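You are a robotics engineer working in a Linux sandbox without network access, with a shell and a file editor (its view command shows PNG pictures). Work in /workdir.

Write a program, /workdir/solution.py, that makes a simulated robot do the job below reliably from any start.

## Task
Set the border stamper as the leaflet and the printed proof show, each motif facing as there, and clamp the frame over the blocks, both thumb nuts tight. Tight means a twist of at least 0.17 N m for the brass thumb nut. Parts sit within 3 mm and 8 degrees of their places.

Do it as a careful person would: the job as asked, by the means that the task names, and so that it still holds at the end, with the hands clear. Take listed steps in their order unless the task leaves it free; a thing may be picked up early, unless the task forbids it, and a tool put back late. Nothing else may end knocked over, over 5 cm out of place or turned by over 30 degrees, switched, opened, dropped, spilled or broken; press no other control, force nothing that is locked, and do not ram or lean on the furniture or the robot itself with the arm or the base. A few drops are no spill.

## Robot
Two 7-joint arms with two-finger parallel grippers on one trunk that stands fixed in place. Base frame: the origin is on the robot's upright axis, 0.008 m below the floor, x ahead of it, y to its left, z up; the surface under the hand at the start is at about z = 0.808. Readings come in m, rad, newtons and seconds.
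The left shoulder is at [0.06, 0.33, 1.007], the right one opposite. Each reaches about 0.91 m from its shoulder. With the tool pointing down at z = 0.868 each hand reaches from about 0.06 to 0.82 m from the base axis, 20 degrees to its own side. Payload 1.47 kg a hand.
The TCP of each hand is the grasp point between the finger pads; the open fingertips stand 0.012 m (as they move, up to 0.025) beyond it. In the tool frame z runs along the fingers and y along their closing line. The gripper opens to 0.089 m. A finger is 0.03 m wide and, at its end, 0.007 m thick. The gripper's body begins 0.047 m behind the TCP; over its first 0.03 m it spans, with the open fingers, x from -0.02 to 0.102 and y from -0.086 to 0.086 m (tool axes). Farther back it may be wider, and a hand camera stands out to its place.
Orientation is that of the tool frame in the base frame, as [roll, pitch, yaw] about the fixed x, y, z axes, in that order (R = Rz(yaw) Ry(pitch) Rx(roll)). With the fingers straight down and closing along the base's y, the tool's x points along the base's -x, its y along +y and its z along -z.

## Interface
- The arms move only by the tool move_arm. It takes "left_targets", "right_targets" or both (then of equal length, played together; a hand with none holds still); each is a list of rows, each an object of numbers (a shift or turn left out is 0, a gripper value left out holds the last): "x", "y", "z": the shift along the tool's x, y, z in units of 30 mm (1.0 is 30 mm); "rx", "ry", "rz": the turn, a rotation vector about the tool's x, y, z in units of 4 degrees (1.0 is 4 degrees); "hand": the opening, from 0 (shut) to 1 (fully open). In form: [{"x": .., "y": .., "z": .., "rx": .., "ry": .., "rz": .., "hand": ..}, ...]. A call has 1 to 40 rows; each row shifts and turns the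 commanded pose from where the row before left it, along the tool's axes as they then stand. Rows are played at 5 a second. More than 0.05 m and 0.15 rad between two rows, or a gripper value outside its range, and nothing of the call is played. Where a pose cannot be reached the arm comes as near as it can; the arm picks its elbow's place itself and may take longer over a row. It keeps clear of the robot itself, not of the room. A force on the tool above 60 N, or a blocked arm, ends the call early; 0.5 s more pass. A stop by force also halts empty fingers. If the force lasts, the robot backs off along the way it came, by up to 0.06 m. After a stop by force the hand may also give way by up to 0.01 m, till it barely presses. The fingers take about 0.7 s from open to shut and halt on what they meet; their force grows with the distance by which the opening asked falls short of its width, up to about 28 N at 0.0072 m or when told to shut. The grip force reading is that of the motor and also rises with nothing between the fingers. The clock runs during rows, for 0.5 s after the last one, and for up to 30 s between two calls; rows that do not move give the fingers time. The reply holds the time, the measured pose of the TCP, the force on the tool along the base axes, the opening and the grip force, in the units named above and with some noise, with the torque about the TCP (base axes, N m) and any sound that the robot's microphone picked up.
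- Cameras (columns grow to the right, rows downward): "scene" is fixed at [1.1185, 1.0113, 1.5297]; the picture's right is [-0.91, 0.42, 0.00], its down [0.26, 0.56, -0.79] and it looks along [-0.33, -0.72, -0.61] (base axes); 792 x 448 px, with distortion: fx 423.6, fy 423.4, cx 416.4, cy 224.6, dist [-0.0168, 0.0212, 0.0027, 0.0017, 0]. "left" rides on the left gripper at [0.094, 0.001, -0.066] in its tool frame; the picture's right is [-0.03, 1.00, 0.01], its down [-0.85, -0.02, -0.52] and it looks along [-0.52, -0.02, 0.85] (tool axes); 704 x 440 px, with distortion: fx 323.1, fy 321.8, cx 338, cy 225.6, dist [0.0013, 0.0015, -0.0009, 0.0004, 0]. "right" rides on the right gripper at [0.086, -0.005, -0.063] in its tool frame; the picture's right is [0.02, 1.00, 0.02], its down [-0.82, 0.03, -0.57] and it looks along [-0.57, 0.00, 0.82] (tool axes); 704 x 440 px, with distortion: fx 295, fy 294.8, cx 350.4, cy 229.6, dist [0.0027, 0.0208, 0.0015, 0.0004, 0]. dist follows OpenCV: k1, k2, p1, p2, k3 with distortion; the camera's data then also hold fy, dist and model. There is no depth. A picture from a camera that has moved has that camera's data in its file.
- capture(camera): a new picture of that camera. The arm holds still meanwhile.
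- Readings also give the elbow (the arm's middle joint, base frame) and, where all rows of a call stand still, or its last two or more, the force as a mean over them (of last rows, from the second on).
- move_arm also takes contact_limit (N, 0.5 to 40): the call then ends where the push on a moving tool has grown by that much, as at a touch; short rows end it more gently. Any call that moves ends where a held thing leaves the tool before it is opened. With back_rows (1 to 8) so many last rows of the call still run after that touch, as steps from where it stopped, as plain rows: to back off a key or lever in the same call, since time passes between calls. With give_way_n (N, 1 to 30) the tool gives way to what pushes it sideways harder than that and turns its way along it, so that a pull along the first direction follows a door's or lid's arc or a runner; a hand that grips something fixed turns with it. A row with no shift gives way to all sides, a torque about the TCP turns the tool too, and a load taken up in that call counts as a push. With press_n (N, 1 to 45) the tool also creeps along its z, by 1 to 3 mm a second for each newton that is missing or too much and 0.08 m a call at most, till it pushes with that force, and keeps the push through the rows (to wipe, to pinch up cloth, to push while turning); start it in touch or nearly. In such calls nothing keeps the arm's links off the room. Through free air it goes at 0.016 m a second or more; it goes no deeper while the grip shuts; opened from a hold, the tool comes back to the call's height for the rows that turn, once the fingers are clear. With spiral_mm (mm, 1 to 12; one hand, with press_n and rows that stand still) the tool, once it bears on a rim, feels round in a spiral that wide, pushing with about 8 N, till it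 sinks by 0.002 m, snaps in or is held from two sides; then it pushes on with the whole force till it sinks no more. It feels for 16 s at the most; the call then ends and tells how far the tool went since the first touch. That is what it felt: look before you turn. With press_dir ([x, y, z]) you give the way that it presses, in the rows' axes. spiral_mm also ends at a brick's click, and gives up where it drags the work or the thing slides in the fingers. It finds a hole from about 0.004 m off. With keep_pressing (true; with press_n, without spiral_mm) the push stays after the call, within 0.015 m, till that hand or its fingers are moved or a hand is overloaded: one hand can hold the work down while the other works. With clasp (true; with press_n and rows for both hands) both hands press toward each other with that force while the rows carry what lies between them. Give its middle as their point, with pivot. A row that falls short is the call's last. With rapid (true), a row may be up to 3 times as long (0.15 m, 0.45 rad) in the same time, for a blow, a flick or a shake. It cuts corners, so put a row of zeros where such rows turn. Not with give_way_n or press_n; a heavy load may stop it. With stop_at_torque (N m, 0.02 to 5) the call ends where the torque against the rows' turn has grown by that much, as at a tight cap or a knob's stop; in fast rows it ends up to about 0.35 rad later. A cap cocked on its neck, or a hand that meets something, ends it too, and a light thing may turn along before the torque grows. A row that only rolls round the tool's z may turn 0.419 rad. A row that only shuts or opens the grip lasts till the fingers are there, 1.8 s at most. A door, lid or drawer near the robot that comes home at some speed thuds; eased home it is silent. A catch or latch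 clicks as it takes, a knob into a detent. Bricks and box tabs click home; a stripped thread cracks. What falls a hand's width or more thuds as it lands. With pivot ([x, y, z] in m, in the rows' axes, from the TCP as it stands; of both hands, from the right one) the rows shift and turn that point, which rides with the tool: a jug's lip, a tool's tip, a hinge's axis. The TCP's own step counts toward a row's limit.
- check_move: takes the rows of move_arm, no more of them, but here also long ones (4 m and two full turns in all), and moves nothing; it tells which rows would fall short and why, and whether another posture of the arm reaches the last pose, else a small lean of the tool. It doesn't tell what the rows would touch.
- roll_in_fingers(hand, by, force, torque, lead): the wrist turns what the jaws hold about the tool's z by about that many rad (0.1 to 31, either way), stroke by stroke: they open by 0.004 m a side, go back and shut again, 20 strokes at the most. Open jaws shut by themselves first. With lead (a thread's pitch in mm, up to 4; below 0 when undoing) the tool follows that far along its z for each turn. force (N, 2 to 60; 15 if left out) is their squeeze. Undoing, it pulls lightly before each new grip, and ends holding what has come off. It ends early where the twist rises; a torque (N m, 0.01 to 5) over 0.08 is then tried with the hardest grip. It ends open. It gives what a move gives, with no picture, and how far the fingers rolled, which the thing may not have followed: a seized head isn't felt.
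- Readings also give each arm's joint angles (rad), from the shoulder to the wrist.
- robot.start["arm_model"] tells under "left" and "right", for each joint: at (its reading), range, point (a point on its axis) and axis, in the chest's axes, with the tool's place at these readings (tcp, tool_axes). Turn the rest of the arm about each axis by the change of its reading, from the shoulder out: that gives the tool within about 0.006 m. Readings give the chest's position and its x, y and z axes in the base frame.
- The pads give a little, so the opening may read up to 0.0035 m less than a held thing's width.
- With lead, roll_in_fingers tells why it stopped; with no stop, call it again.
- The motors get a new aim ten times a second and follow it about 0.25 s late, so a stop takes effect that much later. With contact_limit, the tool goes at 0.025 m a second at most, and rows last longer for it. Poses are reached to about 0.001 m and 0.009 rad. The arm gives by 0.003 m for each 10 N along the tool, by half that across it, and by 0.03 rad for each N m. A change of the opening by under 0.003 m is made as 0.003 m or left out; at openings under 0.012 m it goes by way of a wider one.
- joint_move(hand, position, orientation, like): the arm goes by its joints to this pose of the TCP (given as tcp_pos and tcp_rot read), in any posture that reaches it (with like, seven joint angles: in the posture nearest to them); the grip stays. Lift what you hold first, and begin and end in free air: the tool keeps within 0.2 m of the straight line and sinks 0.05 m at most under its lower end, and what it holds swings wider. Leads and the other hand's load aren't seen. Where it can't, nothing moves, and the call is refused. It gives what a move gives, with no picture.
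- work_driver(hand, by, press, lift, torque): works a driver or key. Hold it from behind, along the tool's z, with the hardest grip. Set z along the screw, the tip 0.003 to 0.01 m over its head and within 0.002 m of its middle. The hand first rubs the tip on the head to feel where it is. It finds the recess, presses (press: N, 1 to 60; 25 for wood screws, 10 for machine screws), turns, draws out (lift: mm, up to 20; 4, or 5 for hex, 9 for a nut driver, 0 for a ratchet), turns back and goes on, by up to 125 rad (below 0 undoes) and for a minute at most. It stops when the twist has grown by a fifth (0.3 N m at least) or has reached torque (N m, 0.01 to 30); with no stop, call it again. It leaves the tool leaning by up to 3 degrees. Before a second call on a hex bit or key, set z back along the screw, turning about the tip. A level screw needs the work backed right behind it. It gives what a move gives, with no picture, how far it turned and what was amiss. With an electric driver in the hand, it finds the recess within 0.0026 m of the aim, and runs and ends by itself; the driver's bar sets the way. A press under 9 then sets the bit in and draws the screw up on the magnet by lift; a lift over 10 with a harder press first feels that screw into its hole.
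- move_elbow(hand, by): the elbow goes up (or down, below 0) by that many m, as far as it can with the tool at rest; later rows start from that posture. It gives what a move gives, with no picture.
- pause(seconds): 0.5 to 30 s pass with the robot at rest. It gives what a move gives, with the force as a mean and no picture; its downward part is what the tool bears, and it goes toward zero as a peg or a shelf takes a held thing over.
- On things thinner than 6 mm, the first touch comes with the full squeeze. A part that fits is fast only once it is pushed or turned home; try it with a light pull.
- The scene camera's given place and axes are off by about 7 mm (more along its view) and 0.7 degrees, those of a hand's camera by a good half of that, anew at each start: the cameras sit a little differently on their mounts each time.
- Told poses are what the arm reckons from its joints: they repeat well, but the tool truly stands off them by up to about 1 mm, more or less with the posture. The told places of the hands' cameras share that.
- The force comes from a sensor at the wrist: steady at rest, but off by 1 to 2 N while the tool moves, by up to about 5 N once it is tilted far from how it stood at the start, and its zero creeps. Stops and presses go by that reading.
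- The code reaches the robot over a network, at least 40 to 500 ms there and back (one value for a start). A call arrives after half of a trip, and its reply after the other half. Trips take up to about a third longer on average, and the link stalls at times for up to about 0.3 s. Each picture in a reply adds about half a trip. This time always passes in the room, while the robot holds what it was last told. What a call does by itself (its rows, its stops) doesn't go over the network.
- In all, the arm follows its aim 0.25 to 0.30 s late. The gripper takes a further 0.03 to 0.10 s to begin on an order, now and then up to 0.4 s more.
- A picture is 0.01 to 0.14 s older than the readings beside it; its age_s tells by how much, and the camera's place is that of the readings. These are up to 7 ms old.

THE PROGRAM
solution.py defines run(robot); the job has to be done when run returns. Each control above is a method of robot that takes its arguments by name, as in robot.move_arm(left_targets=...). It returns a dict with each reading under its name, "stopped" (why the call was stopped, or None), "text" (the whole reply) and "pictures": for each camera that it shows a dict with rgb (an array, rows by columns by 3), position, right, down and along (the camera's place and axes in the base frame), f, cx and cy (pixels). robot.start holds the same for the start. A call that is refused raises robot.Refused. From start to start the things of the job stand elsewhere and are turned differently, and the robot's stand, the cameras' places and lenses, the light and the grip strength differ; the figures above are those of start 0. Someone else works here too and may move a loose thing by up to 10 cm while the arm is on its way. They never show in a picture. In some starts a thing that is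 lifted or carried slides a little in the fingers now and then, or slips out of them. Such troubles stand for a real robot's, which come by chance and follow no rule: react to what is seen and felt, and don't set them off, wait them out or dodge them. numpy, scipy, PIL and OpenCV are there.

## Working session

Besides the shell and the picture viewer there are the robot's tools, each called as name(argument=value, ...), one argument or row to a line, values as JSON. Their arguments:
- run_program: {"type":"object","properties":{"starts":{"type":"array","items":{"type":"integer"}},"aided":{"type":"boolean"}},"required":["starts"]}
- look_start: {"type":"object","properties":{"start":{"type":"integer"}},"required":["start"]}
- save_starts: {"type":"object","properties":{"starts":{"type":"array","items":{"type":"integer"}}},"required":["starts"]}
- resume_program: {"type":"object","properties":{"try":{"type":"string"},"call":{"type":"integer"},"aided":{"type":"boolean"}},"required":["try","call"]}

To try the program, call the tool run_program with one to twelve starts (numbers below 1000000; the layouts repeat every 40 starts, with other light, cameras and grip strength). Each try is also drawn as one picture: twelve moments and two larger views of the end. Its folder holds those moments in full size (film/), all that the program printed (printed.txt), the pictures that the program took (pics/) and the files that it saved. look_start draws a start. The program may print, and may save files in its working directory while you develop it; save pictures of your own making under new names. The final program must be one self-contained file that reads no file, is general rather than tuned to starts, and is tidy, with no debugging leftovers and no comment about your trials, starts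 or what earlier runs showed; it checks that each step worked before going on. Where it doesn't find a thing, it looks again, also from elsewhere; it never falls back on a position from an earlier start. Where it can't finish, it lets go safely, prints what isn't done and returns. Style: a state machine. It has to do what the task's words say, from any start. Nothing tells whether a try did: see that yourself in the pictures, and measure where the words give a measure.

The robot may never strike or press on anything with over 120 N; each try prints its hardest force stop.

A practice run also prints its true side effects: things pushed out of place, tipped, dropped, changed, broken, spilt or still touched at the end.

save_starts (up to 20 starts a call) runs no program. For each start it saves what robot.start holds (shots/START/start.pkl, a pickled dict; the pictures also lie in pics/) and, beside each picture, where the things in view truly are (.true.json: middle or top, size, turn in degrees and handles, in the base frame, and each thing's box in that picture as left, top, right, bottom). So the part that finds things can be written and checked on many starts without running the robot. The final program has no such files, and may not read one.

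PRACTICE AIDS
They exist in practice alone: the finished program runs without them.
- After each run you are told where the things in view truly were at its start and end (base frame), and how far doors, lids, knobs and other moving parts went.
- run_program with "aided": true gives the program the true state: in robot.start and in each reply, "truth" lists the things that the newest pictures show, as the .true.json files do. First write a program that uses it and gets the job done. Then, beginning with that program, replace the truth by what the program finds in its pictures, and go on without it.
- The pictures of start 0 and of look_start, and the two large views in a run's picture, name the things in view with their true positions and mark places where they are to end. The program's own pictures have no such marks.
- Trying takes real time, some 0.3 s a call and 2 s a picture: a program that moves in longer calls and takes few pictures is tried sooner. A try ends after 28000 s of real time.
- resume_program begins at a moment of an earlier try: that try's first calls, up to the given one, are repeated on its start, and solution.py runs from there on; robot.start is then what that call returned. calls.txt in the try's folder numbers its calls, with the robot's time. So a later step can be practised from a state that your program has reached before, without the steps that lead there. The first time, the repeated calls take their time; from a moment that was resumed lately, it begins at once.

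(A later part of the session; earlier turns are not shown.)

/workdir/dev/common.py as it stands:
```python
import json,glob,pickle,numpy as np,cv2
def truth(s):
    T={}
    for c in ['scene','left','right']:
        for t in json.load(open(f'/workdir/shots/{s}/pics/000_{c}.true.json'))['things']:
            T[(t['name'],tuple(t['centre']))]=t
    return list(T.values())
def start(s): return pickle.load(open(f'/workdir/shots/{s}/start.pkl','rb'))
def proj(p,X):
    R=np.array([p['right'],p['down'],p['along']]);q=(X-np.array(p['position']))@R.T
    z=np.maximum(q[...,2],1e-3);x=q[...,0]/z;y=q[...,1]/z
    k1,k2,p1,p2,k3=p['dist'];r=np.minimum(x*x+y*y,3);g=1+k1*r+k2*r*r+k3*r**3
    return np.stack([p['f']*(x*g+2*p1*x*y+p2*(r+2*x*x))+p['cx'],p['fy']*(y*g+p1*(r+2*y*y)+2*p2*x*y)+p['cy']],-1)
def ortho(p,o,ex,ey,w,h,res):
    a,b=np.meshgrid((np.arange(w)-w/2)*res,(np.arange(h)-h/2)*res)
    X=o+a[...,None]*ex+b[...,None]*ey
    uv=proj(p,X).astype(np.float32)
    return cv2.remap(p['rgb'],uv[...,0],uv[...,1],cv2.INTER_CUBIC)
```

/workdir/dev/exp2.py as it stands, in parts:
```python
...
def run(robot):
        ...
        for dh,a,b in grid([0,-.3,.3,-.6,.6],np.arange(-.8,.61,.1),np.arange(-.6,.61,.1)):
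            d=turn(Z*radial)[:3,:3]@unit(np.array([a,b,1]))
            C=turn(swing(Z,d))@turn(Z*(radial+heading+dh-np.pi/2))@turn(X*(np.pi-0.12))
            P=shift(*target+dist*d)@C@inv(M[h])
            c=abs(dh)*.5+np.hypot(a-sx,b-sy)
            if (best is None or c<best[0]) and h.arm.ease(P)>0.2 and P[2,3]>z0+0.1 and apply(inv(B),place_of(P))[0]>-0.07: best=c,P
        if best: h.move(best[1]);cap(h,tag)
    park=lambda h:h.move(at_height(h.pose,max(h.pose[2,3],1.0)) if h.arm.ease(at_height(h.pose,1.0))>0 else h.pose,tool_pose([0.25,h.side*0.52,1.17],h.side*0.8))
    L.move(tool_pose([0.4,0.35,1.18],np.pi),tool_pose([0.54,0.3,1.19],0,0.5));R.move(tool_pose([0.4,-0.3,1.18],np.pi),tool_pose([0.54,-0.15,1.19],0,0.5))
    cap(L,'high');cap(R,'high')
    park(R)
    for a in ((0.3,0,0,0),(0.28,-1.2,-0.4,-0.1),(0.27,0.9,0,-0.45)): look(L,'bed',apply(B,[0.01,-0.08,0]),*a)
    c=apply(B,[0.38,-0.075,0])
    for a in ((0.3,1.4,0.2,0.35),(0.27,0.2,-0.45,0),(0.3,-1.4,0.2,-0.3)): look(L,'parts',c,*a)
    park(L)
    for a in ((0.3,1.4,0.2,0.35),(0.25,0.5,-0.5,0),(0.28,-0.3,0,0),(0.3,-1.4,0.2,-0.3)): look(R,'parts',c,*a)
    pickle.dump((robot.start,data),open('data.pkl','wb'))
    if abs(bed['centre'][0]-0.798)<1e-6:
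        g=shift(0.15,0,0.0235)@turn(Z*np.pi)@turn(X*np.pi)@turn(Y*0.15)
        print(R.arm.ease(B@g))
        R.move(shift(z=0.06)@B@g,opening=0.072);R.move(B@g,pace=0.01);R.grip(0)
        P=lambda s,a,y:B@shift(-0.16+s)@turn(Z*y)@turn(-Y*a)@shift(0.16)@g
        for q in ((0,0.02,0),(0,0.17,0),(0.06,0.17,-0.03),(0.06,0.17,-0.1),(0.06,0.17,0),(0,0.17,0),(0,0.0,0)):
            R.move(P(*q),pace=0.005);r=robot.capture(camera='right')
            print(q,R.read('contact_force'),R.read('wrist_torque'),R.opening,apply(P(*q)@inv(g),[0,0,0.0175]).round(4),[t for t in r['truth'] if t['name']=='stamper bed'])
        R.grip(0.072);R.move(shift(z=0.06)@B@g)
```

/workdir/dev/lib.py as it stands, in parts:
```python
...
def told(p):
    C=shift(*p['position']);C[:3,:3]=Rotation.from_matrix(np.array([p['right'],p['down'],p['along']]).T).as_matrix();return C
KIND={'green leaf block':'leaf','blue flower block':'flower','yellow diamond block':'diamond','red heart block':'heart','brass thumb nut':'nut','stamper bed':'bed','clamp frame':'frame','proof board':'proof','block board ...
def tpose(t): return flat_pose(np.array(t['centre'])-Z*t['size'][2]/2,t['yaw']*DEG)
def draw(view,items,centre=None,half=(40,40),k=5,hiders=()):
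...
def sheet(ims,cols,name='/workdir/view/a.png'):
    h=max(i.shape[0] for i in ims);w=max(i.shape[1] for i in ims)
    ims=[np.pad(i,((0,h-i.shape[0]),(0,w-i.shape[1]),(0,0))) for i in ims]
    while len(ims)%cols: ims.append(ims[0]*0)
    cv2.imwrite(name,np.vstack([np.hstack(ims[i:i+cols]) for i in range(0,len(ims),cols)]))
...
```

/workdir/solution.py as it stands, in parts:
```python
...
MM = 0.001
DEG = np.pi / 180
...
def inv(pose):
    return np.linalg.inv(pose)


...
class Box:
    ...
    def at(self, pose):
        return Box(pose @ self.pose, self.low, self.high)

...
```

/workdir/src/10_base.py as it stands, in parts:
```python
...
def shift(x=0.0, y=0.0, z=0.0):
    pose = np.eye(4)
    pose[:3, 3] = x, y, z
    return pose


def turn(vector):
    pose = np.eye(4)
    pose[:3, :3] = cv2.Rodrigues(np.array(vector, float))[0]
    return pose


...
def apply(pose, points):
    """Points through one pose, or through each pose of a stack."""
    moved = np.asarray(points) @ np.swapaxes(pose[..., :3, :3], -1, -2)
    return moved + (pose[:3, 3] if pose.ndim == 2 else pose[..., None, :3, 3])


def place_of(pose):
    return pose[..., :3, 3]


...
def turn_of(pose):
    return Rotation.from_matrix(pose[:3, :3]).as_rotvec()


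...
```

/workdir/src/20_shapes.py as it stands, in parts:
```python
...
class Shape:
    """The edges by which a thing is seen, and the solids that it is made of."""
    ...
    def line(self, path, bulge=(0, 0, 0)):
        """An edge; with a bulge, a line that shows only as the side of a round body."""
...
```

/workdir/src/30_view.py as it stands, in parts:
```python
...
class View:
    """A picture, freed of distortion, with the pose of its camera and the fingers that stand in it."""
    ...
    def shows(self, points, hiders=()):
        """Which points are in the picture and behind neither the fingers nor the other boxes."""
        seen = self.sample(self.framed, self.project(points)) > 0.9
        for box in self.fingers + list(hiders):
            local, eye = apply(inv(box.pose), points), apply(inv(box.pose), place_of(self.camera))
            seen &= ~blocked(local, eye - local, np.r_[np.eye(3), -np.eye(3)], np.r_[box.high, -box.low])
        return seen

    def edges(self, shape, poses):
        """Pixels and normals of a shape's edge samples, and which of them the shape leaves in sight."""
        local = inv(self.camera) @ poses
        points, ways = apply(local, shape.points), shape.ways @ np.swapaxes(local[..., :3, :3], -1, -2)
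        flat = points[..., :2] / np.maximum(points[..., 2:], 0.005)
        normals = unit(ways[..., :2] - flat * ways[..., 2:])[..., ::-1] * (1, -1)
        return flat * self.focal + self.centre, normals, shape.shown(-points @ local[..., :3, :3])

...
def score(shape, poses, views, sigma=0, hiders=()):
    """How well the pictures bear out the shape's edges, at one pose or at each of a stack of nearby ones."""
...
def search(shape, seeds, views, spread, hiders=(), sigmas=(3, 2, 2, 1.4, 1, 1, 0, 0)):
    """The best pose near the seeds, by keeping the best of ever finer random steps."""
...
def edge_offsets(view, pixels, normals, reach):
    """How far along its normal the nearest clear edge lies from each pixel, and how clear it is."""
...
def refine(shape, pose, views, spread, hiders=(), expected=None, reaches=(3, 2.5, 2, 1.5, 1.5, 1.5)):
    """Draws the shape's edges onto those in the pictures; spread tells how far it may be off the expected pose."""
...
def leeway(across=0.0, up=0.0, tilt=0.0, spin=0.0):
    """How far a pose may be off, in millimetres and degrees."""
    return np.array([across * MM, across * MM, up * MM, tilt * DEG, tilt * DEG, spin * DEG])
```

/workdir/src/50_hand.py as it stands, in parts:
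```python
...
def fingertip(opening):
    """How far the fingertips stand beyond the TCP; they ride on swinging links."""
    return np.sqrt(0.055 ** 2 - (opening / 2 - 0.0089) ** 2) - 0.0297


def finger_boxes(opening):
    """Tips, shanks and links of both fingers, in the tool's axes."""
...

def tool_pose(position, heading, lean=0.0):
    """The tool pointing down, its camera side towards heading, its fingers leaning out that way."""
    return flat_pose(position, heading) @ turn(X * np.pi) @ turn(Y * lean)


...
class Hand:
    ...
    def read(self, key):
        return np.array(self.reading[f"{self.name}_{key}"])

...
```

View /workdir/view/a.png

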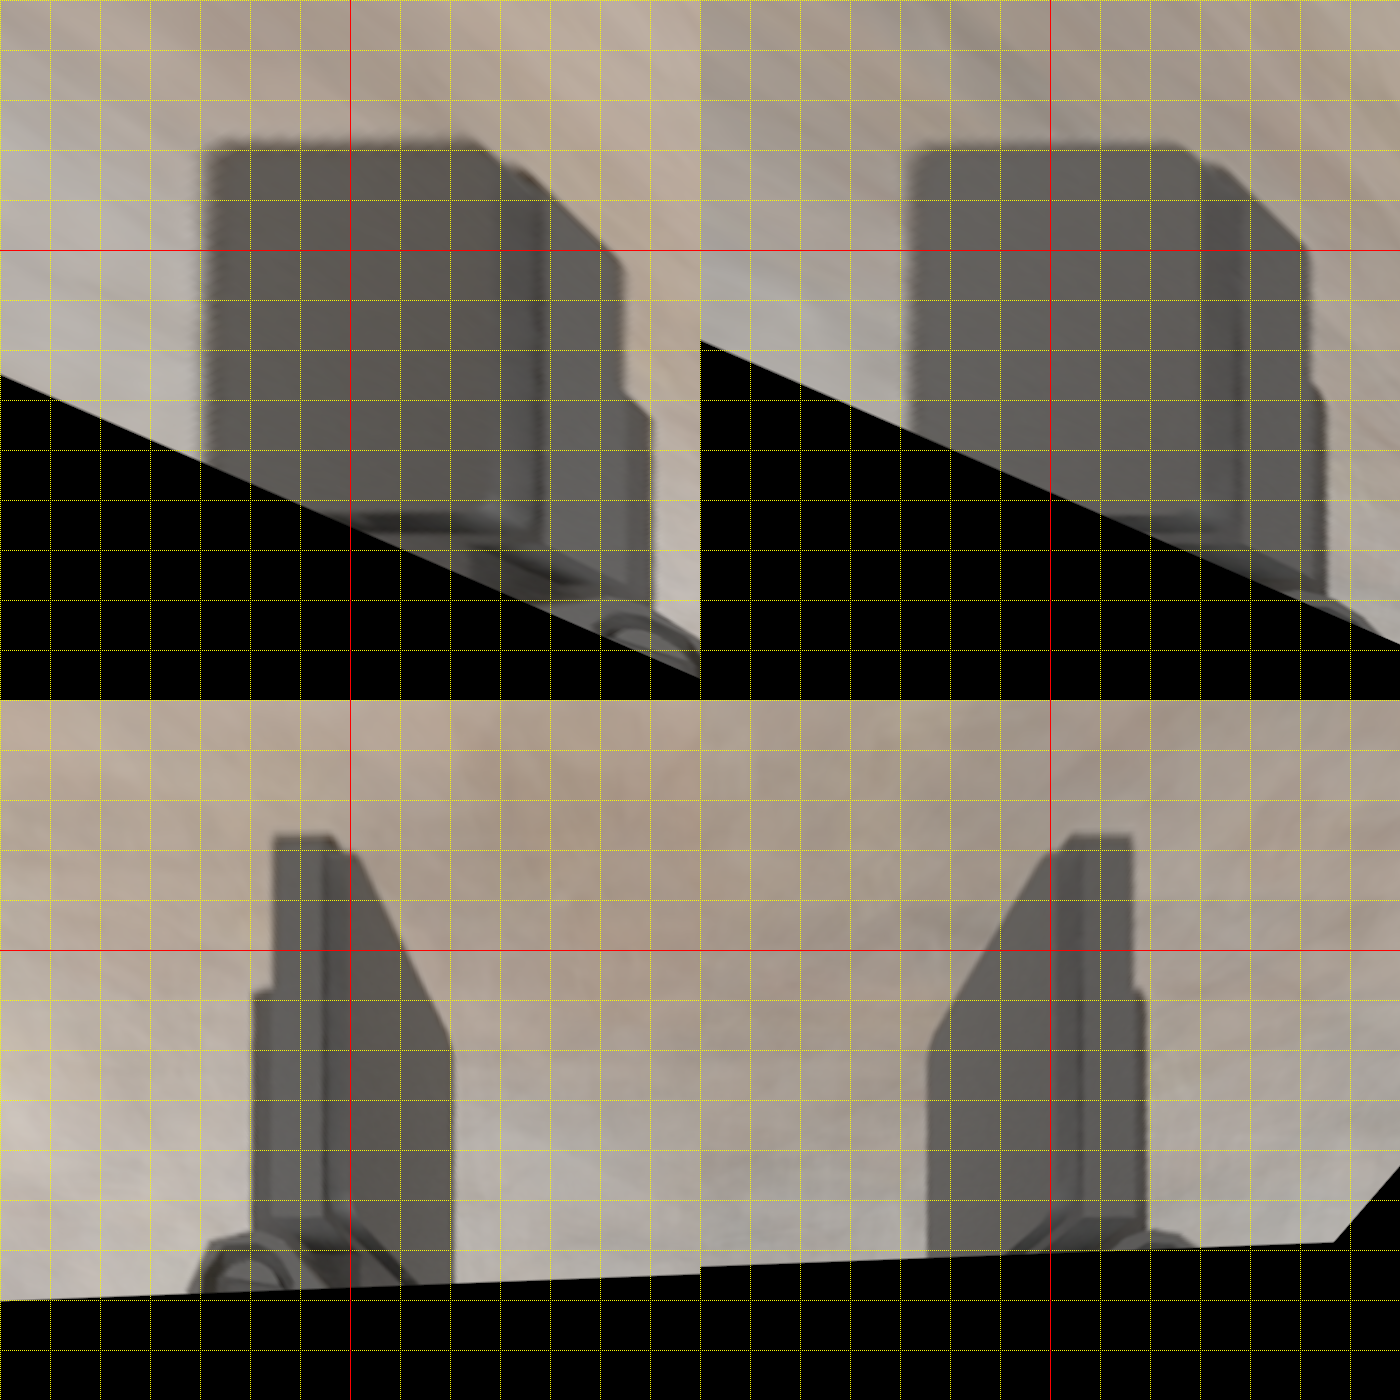

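```bash
cd /workdir; python - <<'E'
s=open('src/50_hand.py').read()
s=s.replace('''def tool_pose(''','''def finger_shape(opening):
    """The edges of the fingers that stand against the background in the hand's camera."""
    shape, tip = Shape(1 * MM), fingertip(opening) * Z
    for side, path in itertools.product((1, -1), ([(-14.3, 0, -20), (-14.3, 0, -5)], [(-10, 0, -1.9), (10, 0, -1.9)],
                                                  [(15, 2.2, 0), (15, 6.5, 0)], [(15, 7.3, -1), (15, 7.3, -14)])):
        shape.line((np.array(path) * MM + opening / 2 * Y) * (1, side, 1) + tip)
    return shape


def tool_pose(''')
open('src/50_hand.py','w').write(s)
E
cd dev; cat >> lib.py <<'E'
def tool(st,h): return shift(*st[h+'_tcp_pos'])@turn(Rotation.from_euler('xyz',st[h+'_tcp_rot']).as_rotvec())
def calib(st,h,pics=()):
    p=dict(st['pictures'][h]);M=inv(tool(st,h))@told(p);p['rgb']=np.mean([p['rgb']]+[q['rgb'] for q in pics],0)
    v=[View(p,M)];sh=finger_shape(st[h+'_grip_width'])
    q=refine(sh,search(sh,np.eye(4),v,leeway(4,4),sigmas=(6,4,3,2,1.4,1,0,0)),v,leeway(3,3,.25,.25))
    return inv(M)@inv(q)@M,score(sh,q,v),v[0],sh,q
E
cat > t.py <<'E'
from lib import *
R=[];ims=[]
for s in range(28):
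    st=start(s)
    for h in ('left','right'):
        E,sc,v,sh,q=calib(st,h);R.append(np.r_[place_of(E)*1e3,turn_of(E)/DEG,sc])
        ims.append((sc,draw(v,[(sh,q)],np.zeros(3),(230,70),1.5)))
R=np.array(R);print(R.mean(0),R.std(0),abs(R).max(0),np.sort(R[:,-1]));print(R[50])
sheet([i for _,i in sorted(ims,key=lambda a:a[0])[:6]],2)
for s in (0,1,7):
    st,D=pickle.load(open(f'../runs/011_start{s}/data.pkl','rb'))
    for h in ('left','right'):
        pics=[d[2] for d in D if d[1]==h]
        for n in (0,1,5):
            E,sc,*_=calib(st,h,pics[:n]);print(s,h,n,place_of(E)*1e3,turn_of(E)/DEG,sc.round(2))
E
timeout 500 python t.py
```

```text
[ 0.4527  0.5509  0.7636 -0.0282  0.0114  0.0275  0.8469] [2.5501 2.5533 4.9661 0.0258 0.0836 0.1936 0.064 ] [ 6.9018  6.3144 11.101   0.0692  0.3016  0.549   0.9928] [0.6644 0.6673 0.671  0.7041 0.7725 0.7757 0.777  0.7824 0.803  0.8032 0.8054 0.809  0.8175 0.8213 0.8216 0.8253 0.8343 0.8401 0.8408 0.8439 0.8455 0.8477 0.8479 0.85
 0.8518 0.8543 0.8573 0.858  0.8602 0.8608 0.8614 0.8625 0.8668 0.8673 0.8686 0.8699 0.8707 0.8715 0.8748 0.8756 0.8778 0.8785 0.8795 0.8796 0.8855 0.886  0.8877 0.8938
 0.8985 0.8989 0.9048 0.906  0.9406 0.9472 0.9654 0.9928]
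[ 0.5909 -1.3674 -2.2847 -0.051  -0.0647 -0.2675  0.858 ]
0 left 0 [-1.253  -2.6344 -7.9107] [-0.016  -0.0152 -0.0446] 0.85
0 left 1 [-1.2033 -2.5939 -7.9217] [-0.0072 -0.02   -0.0044] 0.81
0 left 5 [-1.1583 -2.6346 -7.9172] [-0.0063 -0.0584 -0.0554] 0.95
0 right 0 [ 0.2938  1.1338 -5.069 ] [-0.0449 -0.0549 -0.1665] 0.77
0 right 1 [ 0.3386  1.1083 -5.0568] [-0.0505 -0.0675 -0.1563] 0.9
0 right 5 [ 0.3255  1.1373 -5.0607] [-0.046  -0.066  -0.1702] 0.94
1 left 0 [ 1.1293  1.0297 -2.3295] [-0.041  -0.0354 -0.219 ] 0.86
1 left 1 [ 1.1092  1.0147 -2.3579] [-0.0389 -0.0224 -0.2137] 0.93
1 left 5 [ 1.0941  1.0119 -2.3821] [-0.0362 -0.013  -0.2149] 0.96
1 right 0 [ 1.2705  3.0298 -2.2528] [-0.0692  0.0707  0.2153] 0.86
1 right 1 [ 1.2638  3.052  -2.2554] [-0.0662  0.0864  0.2211] 0.93
1 right 5 [ 1.2558  3.042  -2.2745] [-0.0667  0.0838  0.2088] 0.94
7 left 0 [ 0.8382 -1.4186 -8.8002] [-0.0289 -0.0102  0.0562] 0.78
7 left 1 [ 0.7692 -1.3069 -8.7518] [-0.0226  0.0244  0.1198] 0.92
7 left 5 [ 0.7698 -1.3316 -8.7707] [-0.0268  0.0197  0.0905] 0.95
7 right 0 [-1.6035  4.066  -2.1865] [-0.0207 -0.1126 -0.2658] 0.83
7 right 1 [-1.6257  4.109  -2.1851] [-0.0109 -0.1047 -0.289 ] 0.91
7 right 5 [-1.6314  4.1212 -2.1777] [-0.0119 -0.1035 -0.2907] 0.93
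```

View /workdir/view/a.png

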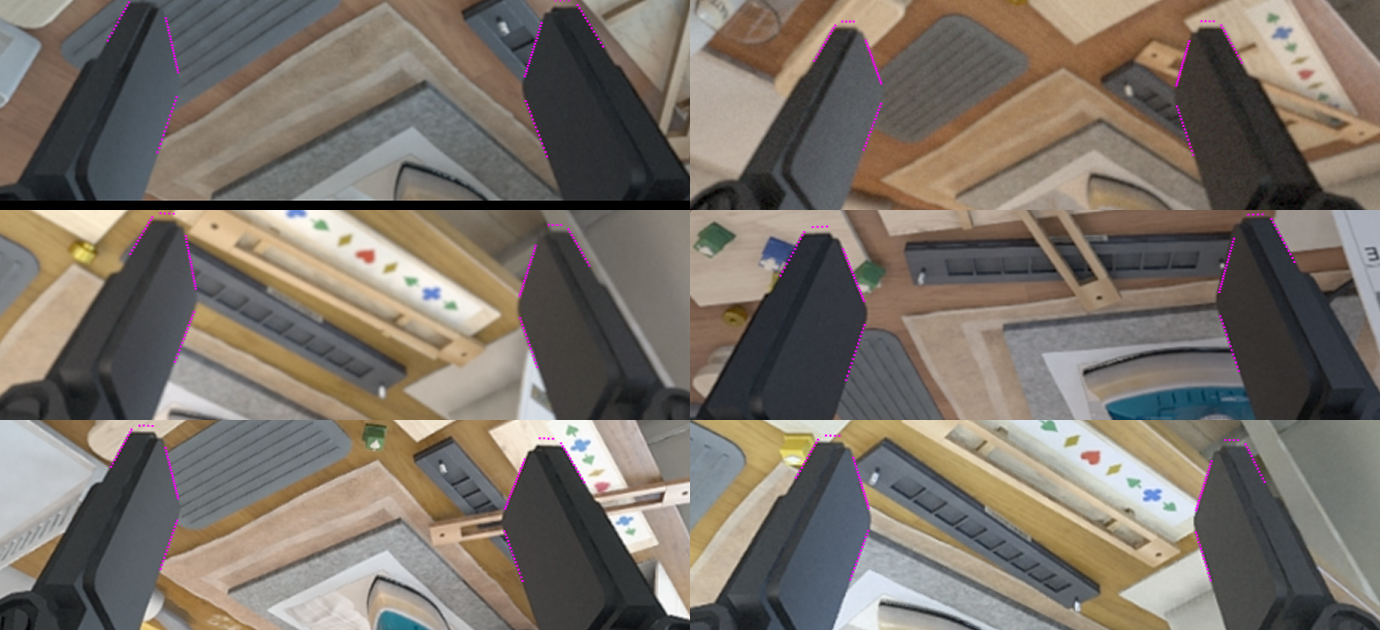

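```bash
cd /workdir/dev; cat > t.py <<'E'
from lib import *
R=[];ims=[]
for s in range(28):
    st=start(s)
    for h in ('left','right'):
        E,sc,v,sh,q=calib(st,h)
        ims.append((sc,s,h,place_of(E)*1e3,np.hstack([draw(v,[(sh,q)],apply(q,[0.005,y,0.005]),(44,44),4) for y in (-.046,.046)])))
ims.sort(key=lambda a:a[0]);ims=ims[:4]+ims[20::10]
for i in ims: print(i[:4])
sheet([i[-1] for i in ims],2)
E
timeout 500 python t.py
```

```text
(np.float64(0.6644489072759241), 17, 'right', array([-1.9285,  3.8746, -1.3617]))
(np.float64(0.6673000298633833), 24, 'right', array([3.157 , 3.4155, 1.6829]))
(np.float64(0.6709740107385823), 12, 'left', array([-3.6457, -0.3443, -9.0411]))
(np.float64(0.7040614661585901), 2, 'left', array([-0.6685,  1.3934,  0.5698]))
(np.float64(0.8454782785578936), 5, 'left', array([-2.4815,  0.6444,  0.9693]))
(np.float64(0.86143047506617), 23, 'right', array([ 5.3883, -3.4141,  3.8593]))
(np.float64(0.8777581288150869), 6, 'right', array([ 1.1633, -0.9324,  4.1354]))
(np.float64(0.9047786154036663), 13, 'left', array([ 2.7655, -1.8905,  5.8386]))
```

View /workdir/view/a.png

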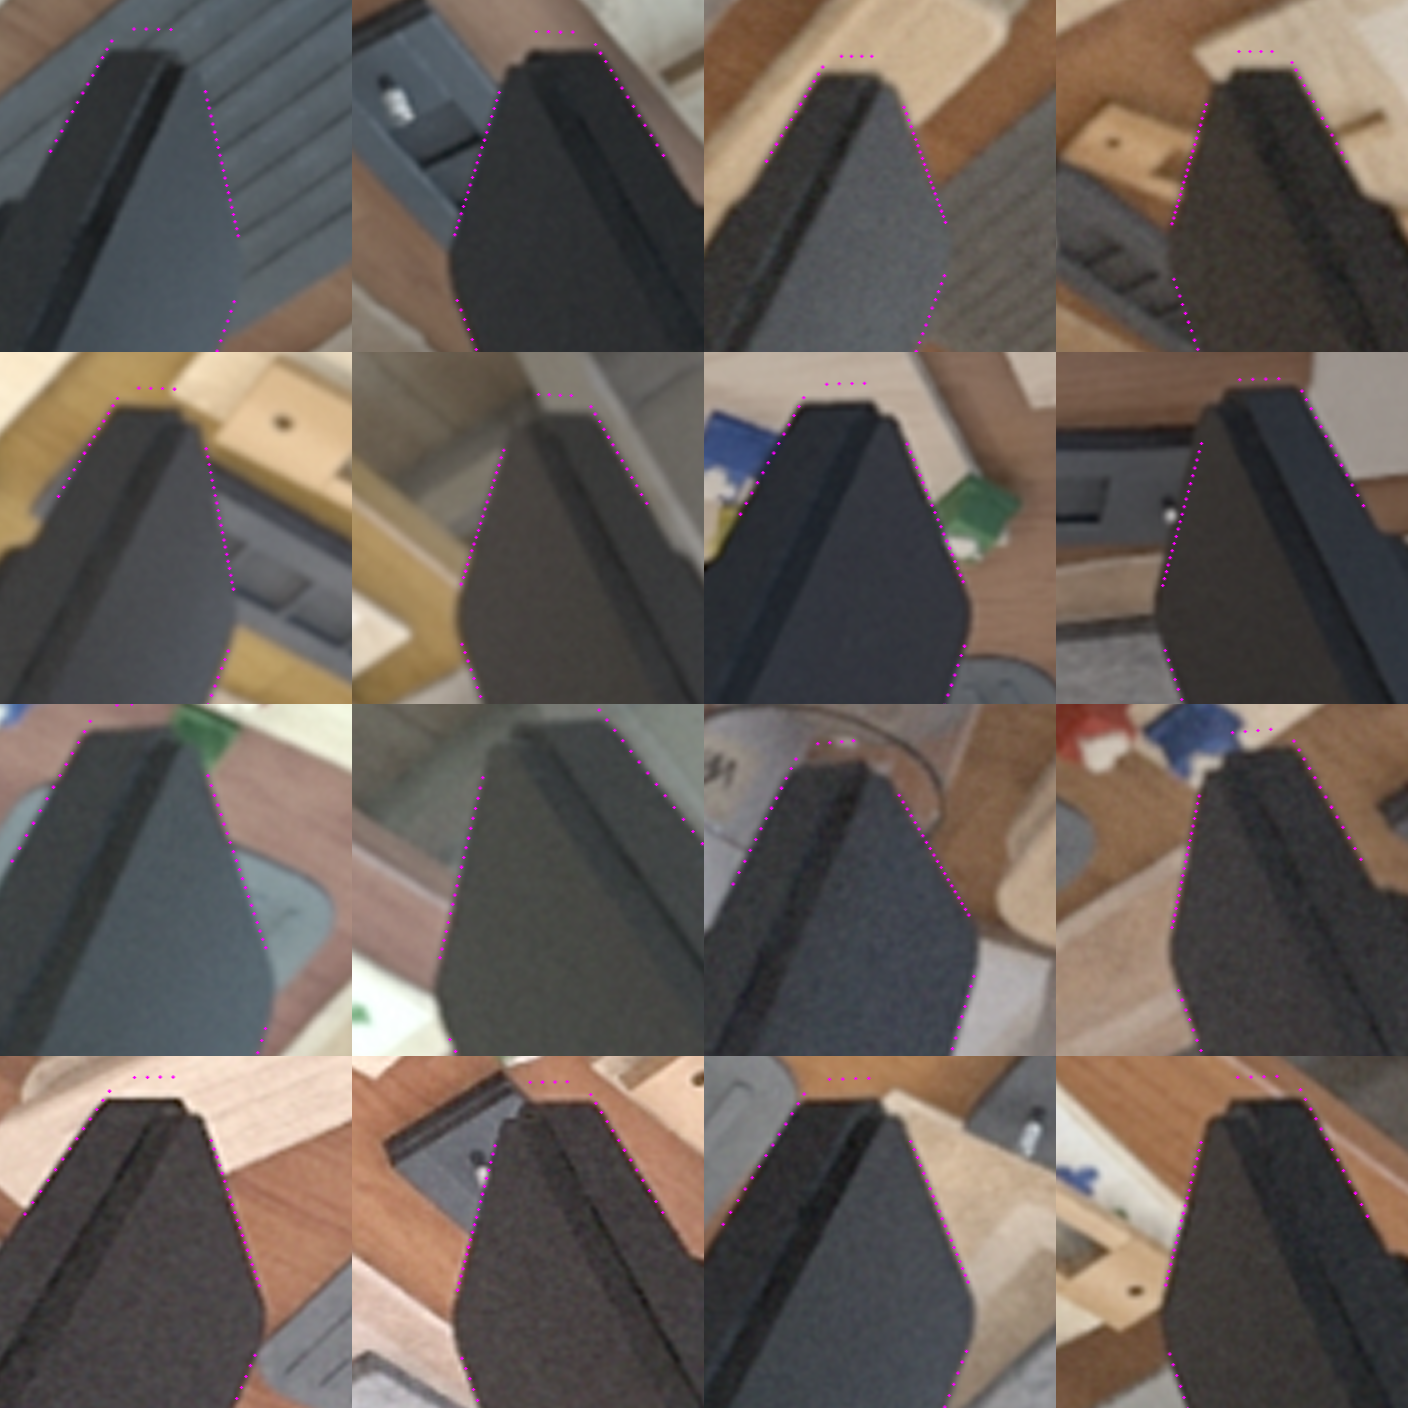

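```bash
cd /workdir; sed -i 's/\[(15, 2.2, 0), (15, 6.5, 0)\], \[(15, 7.3, -1), (15, 7.3, -14)\]/[(15, 2.2, -2), (15, 6.8, -2)], [(15, 7.3, -3), (15, 7.3, -15)]/' src/50_hand.py; cd dev; cat > t.py <<'E'
from lib import *
R=[];O=[]
for s in range(28):
    st=start(s)
    for h in ('left','right'):
        E,sc,v,sh,q=calib(st,h);R.append(np.r_[place_of(E)*1e3,turn_of(E)/DEG,sc])
        px,n,_=v.edges(sh,q);O.append(edge_offsets(v,px,n,2)[0])
R=np.array(R);print(R.mean(0),R.std(0),abs(R).max(0),np.sort(R[:,-1])[:8]);print(R[50]);print(np.median(O,0).round(2))
for s in (0,1,7):
    st,D=pickle.load(open(f'../runs/011_start{s}/data.pkl','rb'))
    T={(t['name'],tuple(t['centre'])):t for d in D for t in d[5] if KIND.get(t['name']) in SHAPES and t['tilt']<1}
    for h in ('left','right'):
        E=calib(st,h,[d[2] for d in D if d[1]==h])[0]
        V=[View(d[2],told(d[2])@E,[b.at(d[3]) for b in finger_boxes(d[4])]) for d in D if d[1]==h and d[0]!='high']
        e=[]
        for t in T.values():
            sh=SHAPES[KIND[t['name']]];p=tpose(t);vs=[v for v in V if v.shows(place_of(p)[None]).all()]
            if len(vs)>1:
                q=refine(sh,p,vs,leeway(3,3,0,5));e.append(np.r_[(place_of(q)-place_of(p))*1e3,score(sh,q,vs)])
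        if e: print(s,h,len(V),len(e),np.mean(e,0),np.std(e,0))
E
timeout 500 python t.py
```

```text
[ 0.4639  0.4185  0.7971 -0.0582  0.0095  0.0305  0.946 ] [2.5431 2.5582 4.9628 0.0298 0.0806 0.2249 0.06  ] [ 6.8816  6.1548 11.1041  0.1226  0.2803  0.579   1.0667] [0.7707 0.7814 0.7869 0.8404 0.8636 0.8736 0.8769 0.8865]
[ 0.6493 -1.6241 -2.2452 -0.0903 -0.0814 -0.2602  0.9401]
[ 0.31  0.35  0.35  0.35  0.38  0.36  0.34  0.39  0.37  0.39  0.37  0.39  0.4   0.41  0.42  0.03  0.06  0.08  0.06  0.08  0.07  0.1   0.09  0.07  0.1   0.09  0.1   0.11
  0.13  0.15  0.12  0.11  0.11  0.1   0.11 -0.29 -0.3  -0.2  -0.2  -0.22  0.33  0.43  0.44  0.42  0.4   0.46  0.46  0.48  0.51  0.53  0.57  0.56 -0.45 -0.45 -0.46 -0.44
 -0.44 -0.45 -0.41 -0.4  -0.4  -0.41 -0.38 -0.4  -0.36 -0.32 -0.35 -0.02 -0.03 -0.03 -0.05 -0.06 -0.06 -0.06 -0.06 -0.08 -0.07 -0.06 -0.09 -0.09 -0.08 -0.08 -0.09 -0.14
 -0.13 -0.1  -0.1   0.28  0.26  0.28  0.22  0.22 -0.27 -0.34 -0.41 -0.43 -0.44 -0.45 -0.41 -0.39 -0.4  -0.43 -0.45 -0.4 ]
0 left 6 12 [ 0.2621 -0.3658 -0.0212  0.5426] [0.4148 0.4661 0.6872 0.0692]
0 right 4 11 [ 1.477  -0.1172  0.2604  0.6254] [0.3588 0.2602 0.8178 0.0722]
1 left 6 11 [-0.4362 -0.5057  0.3463  0.6263] [0.3679 0.4551 0.4163 0.0888]
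1 right 4 9 [-0.5637 -0.1057 -0.5499  0.6281] [0.3307 0.3469 0.6953 0.077 ]
7 left 6 12 [-0.0442  0.6083 -0.2053  0.6151] [0.3951 0.2197 0.5382 0.0767]
7 right 4 11 [-0.2309  0.1258  0.3769  0.5695] [0.9933 0.6808 0.6506 0.0516]
```

```bash
cd /workdir; sed -i 's/(-14.3, 0, -20), (-14.3, 0, -5)/(-14, 0, -20), (-14, 0, -5)/; s/(15, 7.3, -3), (15, 7.3, -15)/(15, 7.1, -3), (15, 7.1, -15)/' src/50_hand.py
sed -i 's/tool_pose(\[0.54,0.3,1.19\],0,0.5)/tool_pose([0.58,0.33,1.2],0,0.7)/; s/tool_pose(\[0.54,-0.15,1.19\],0,0.5)/tool_pose([0.58,-0.2,1.2],0,0.7)/; s/@turn(Y\*0.15)/@turn(Y*0.5)/; s/shift(0.15,0,0.0235)/shift(0.16,0,0.0285)/; s/apply(B,\[0.01,-0.08,0\])/apply(B,[-0.02,-0.07,0])/' dev/exp2.py; cat src/10_base.py src/20_shapes.py src/50_hand.py dev/exp2.py > solution.py
```

```text
(no output)
```

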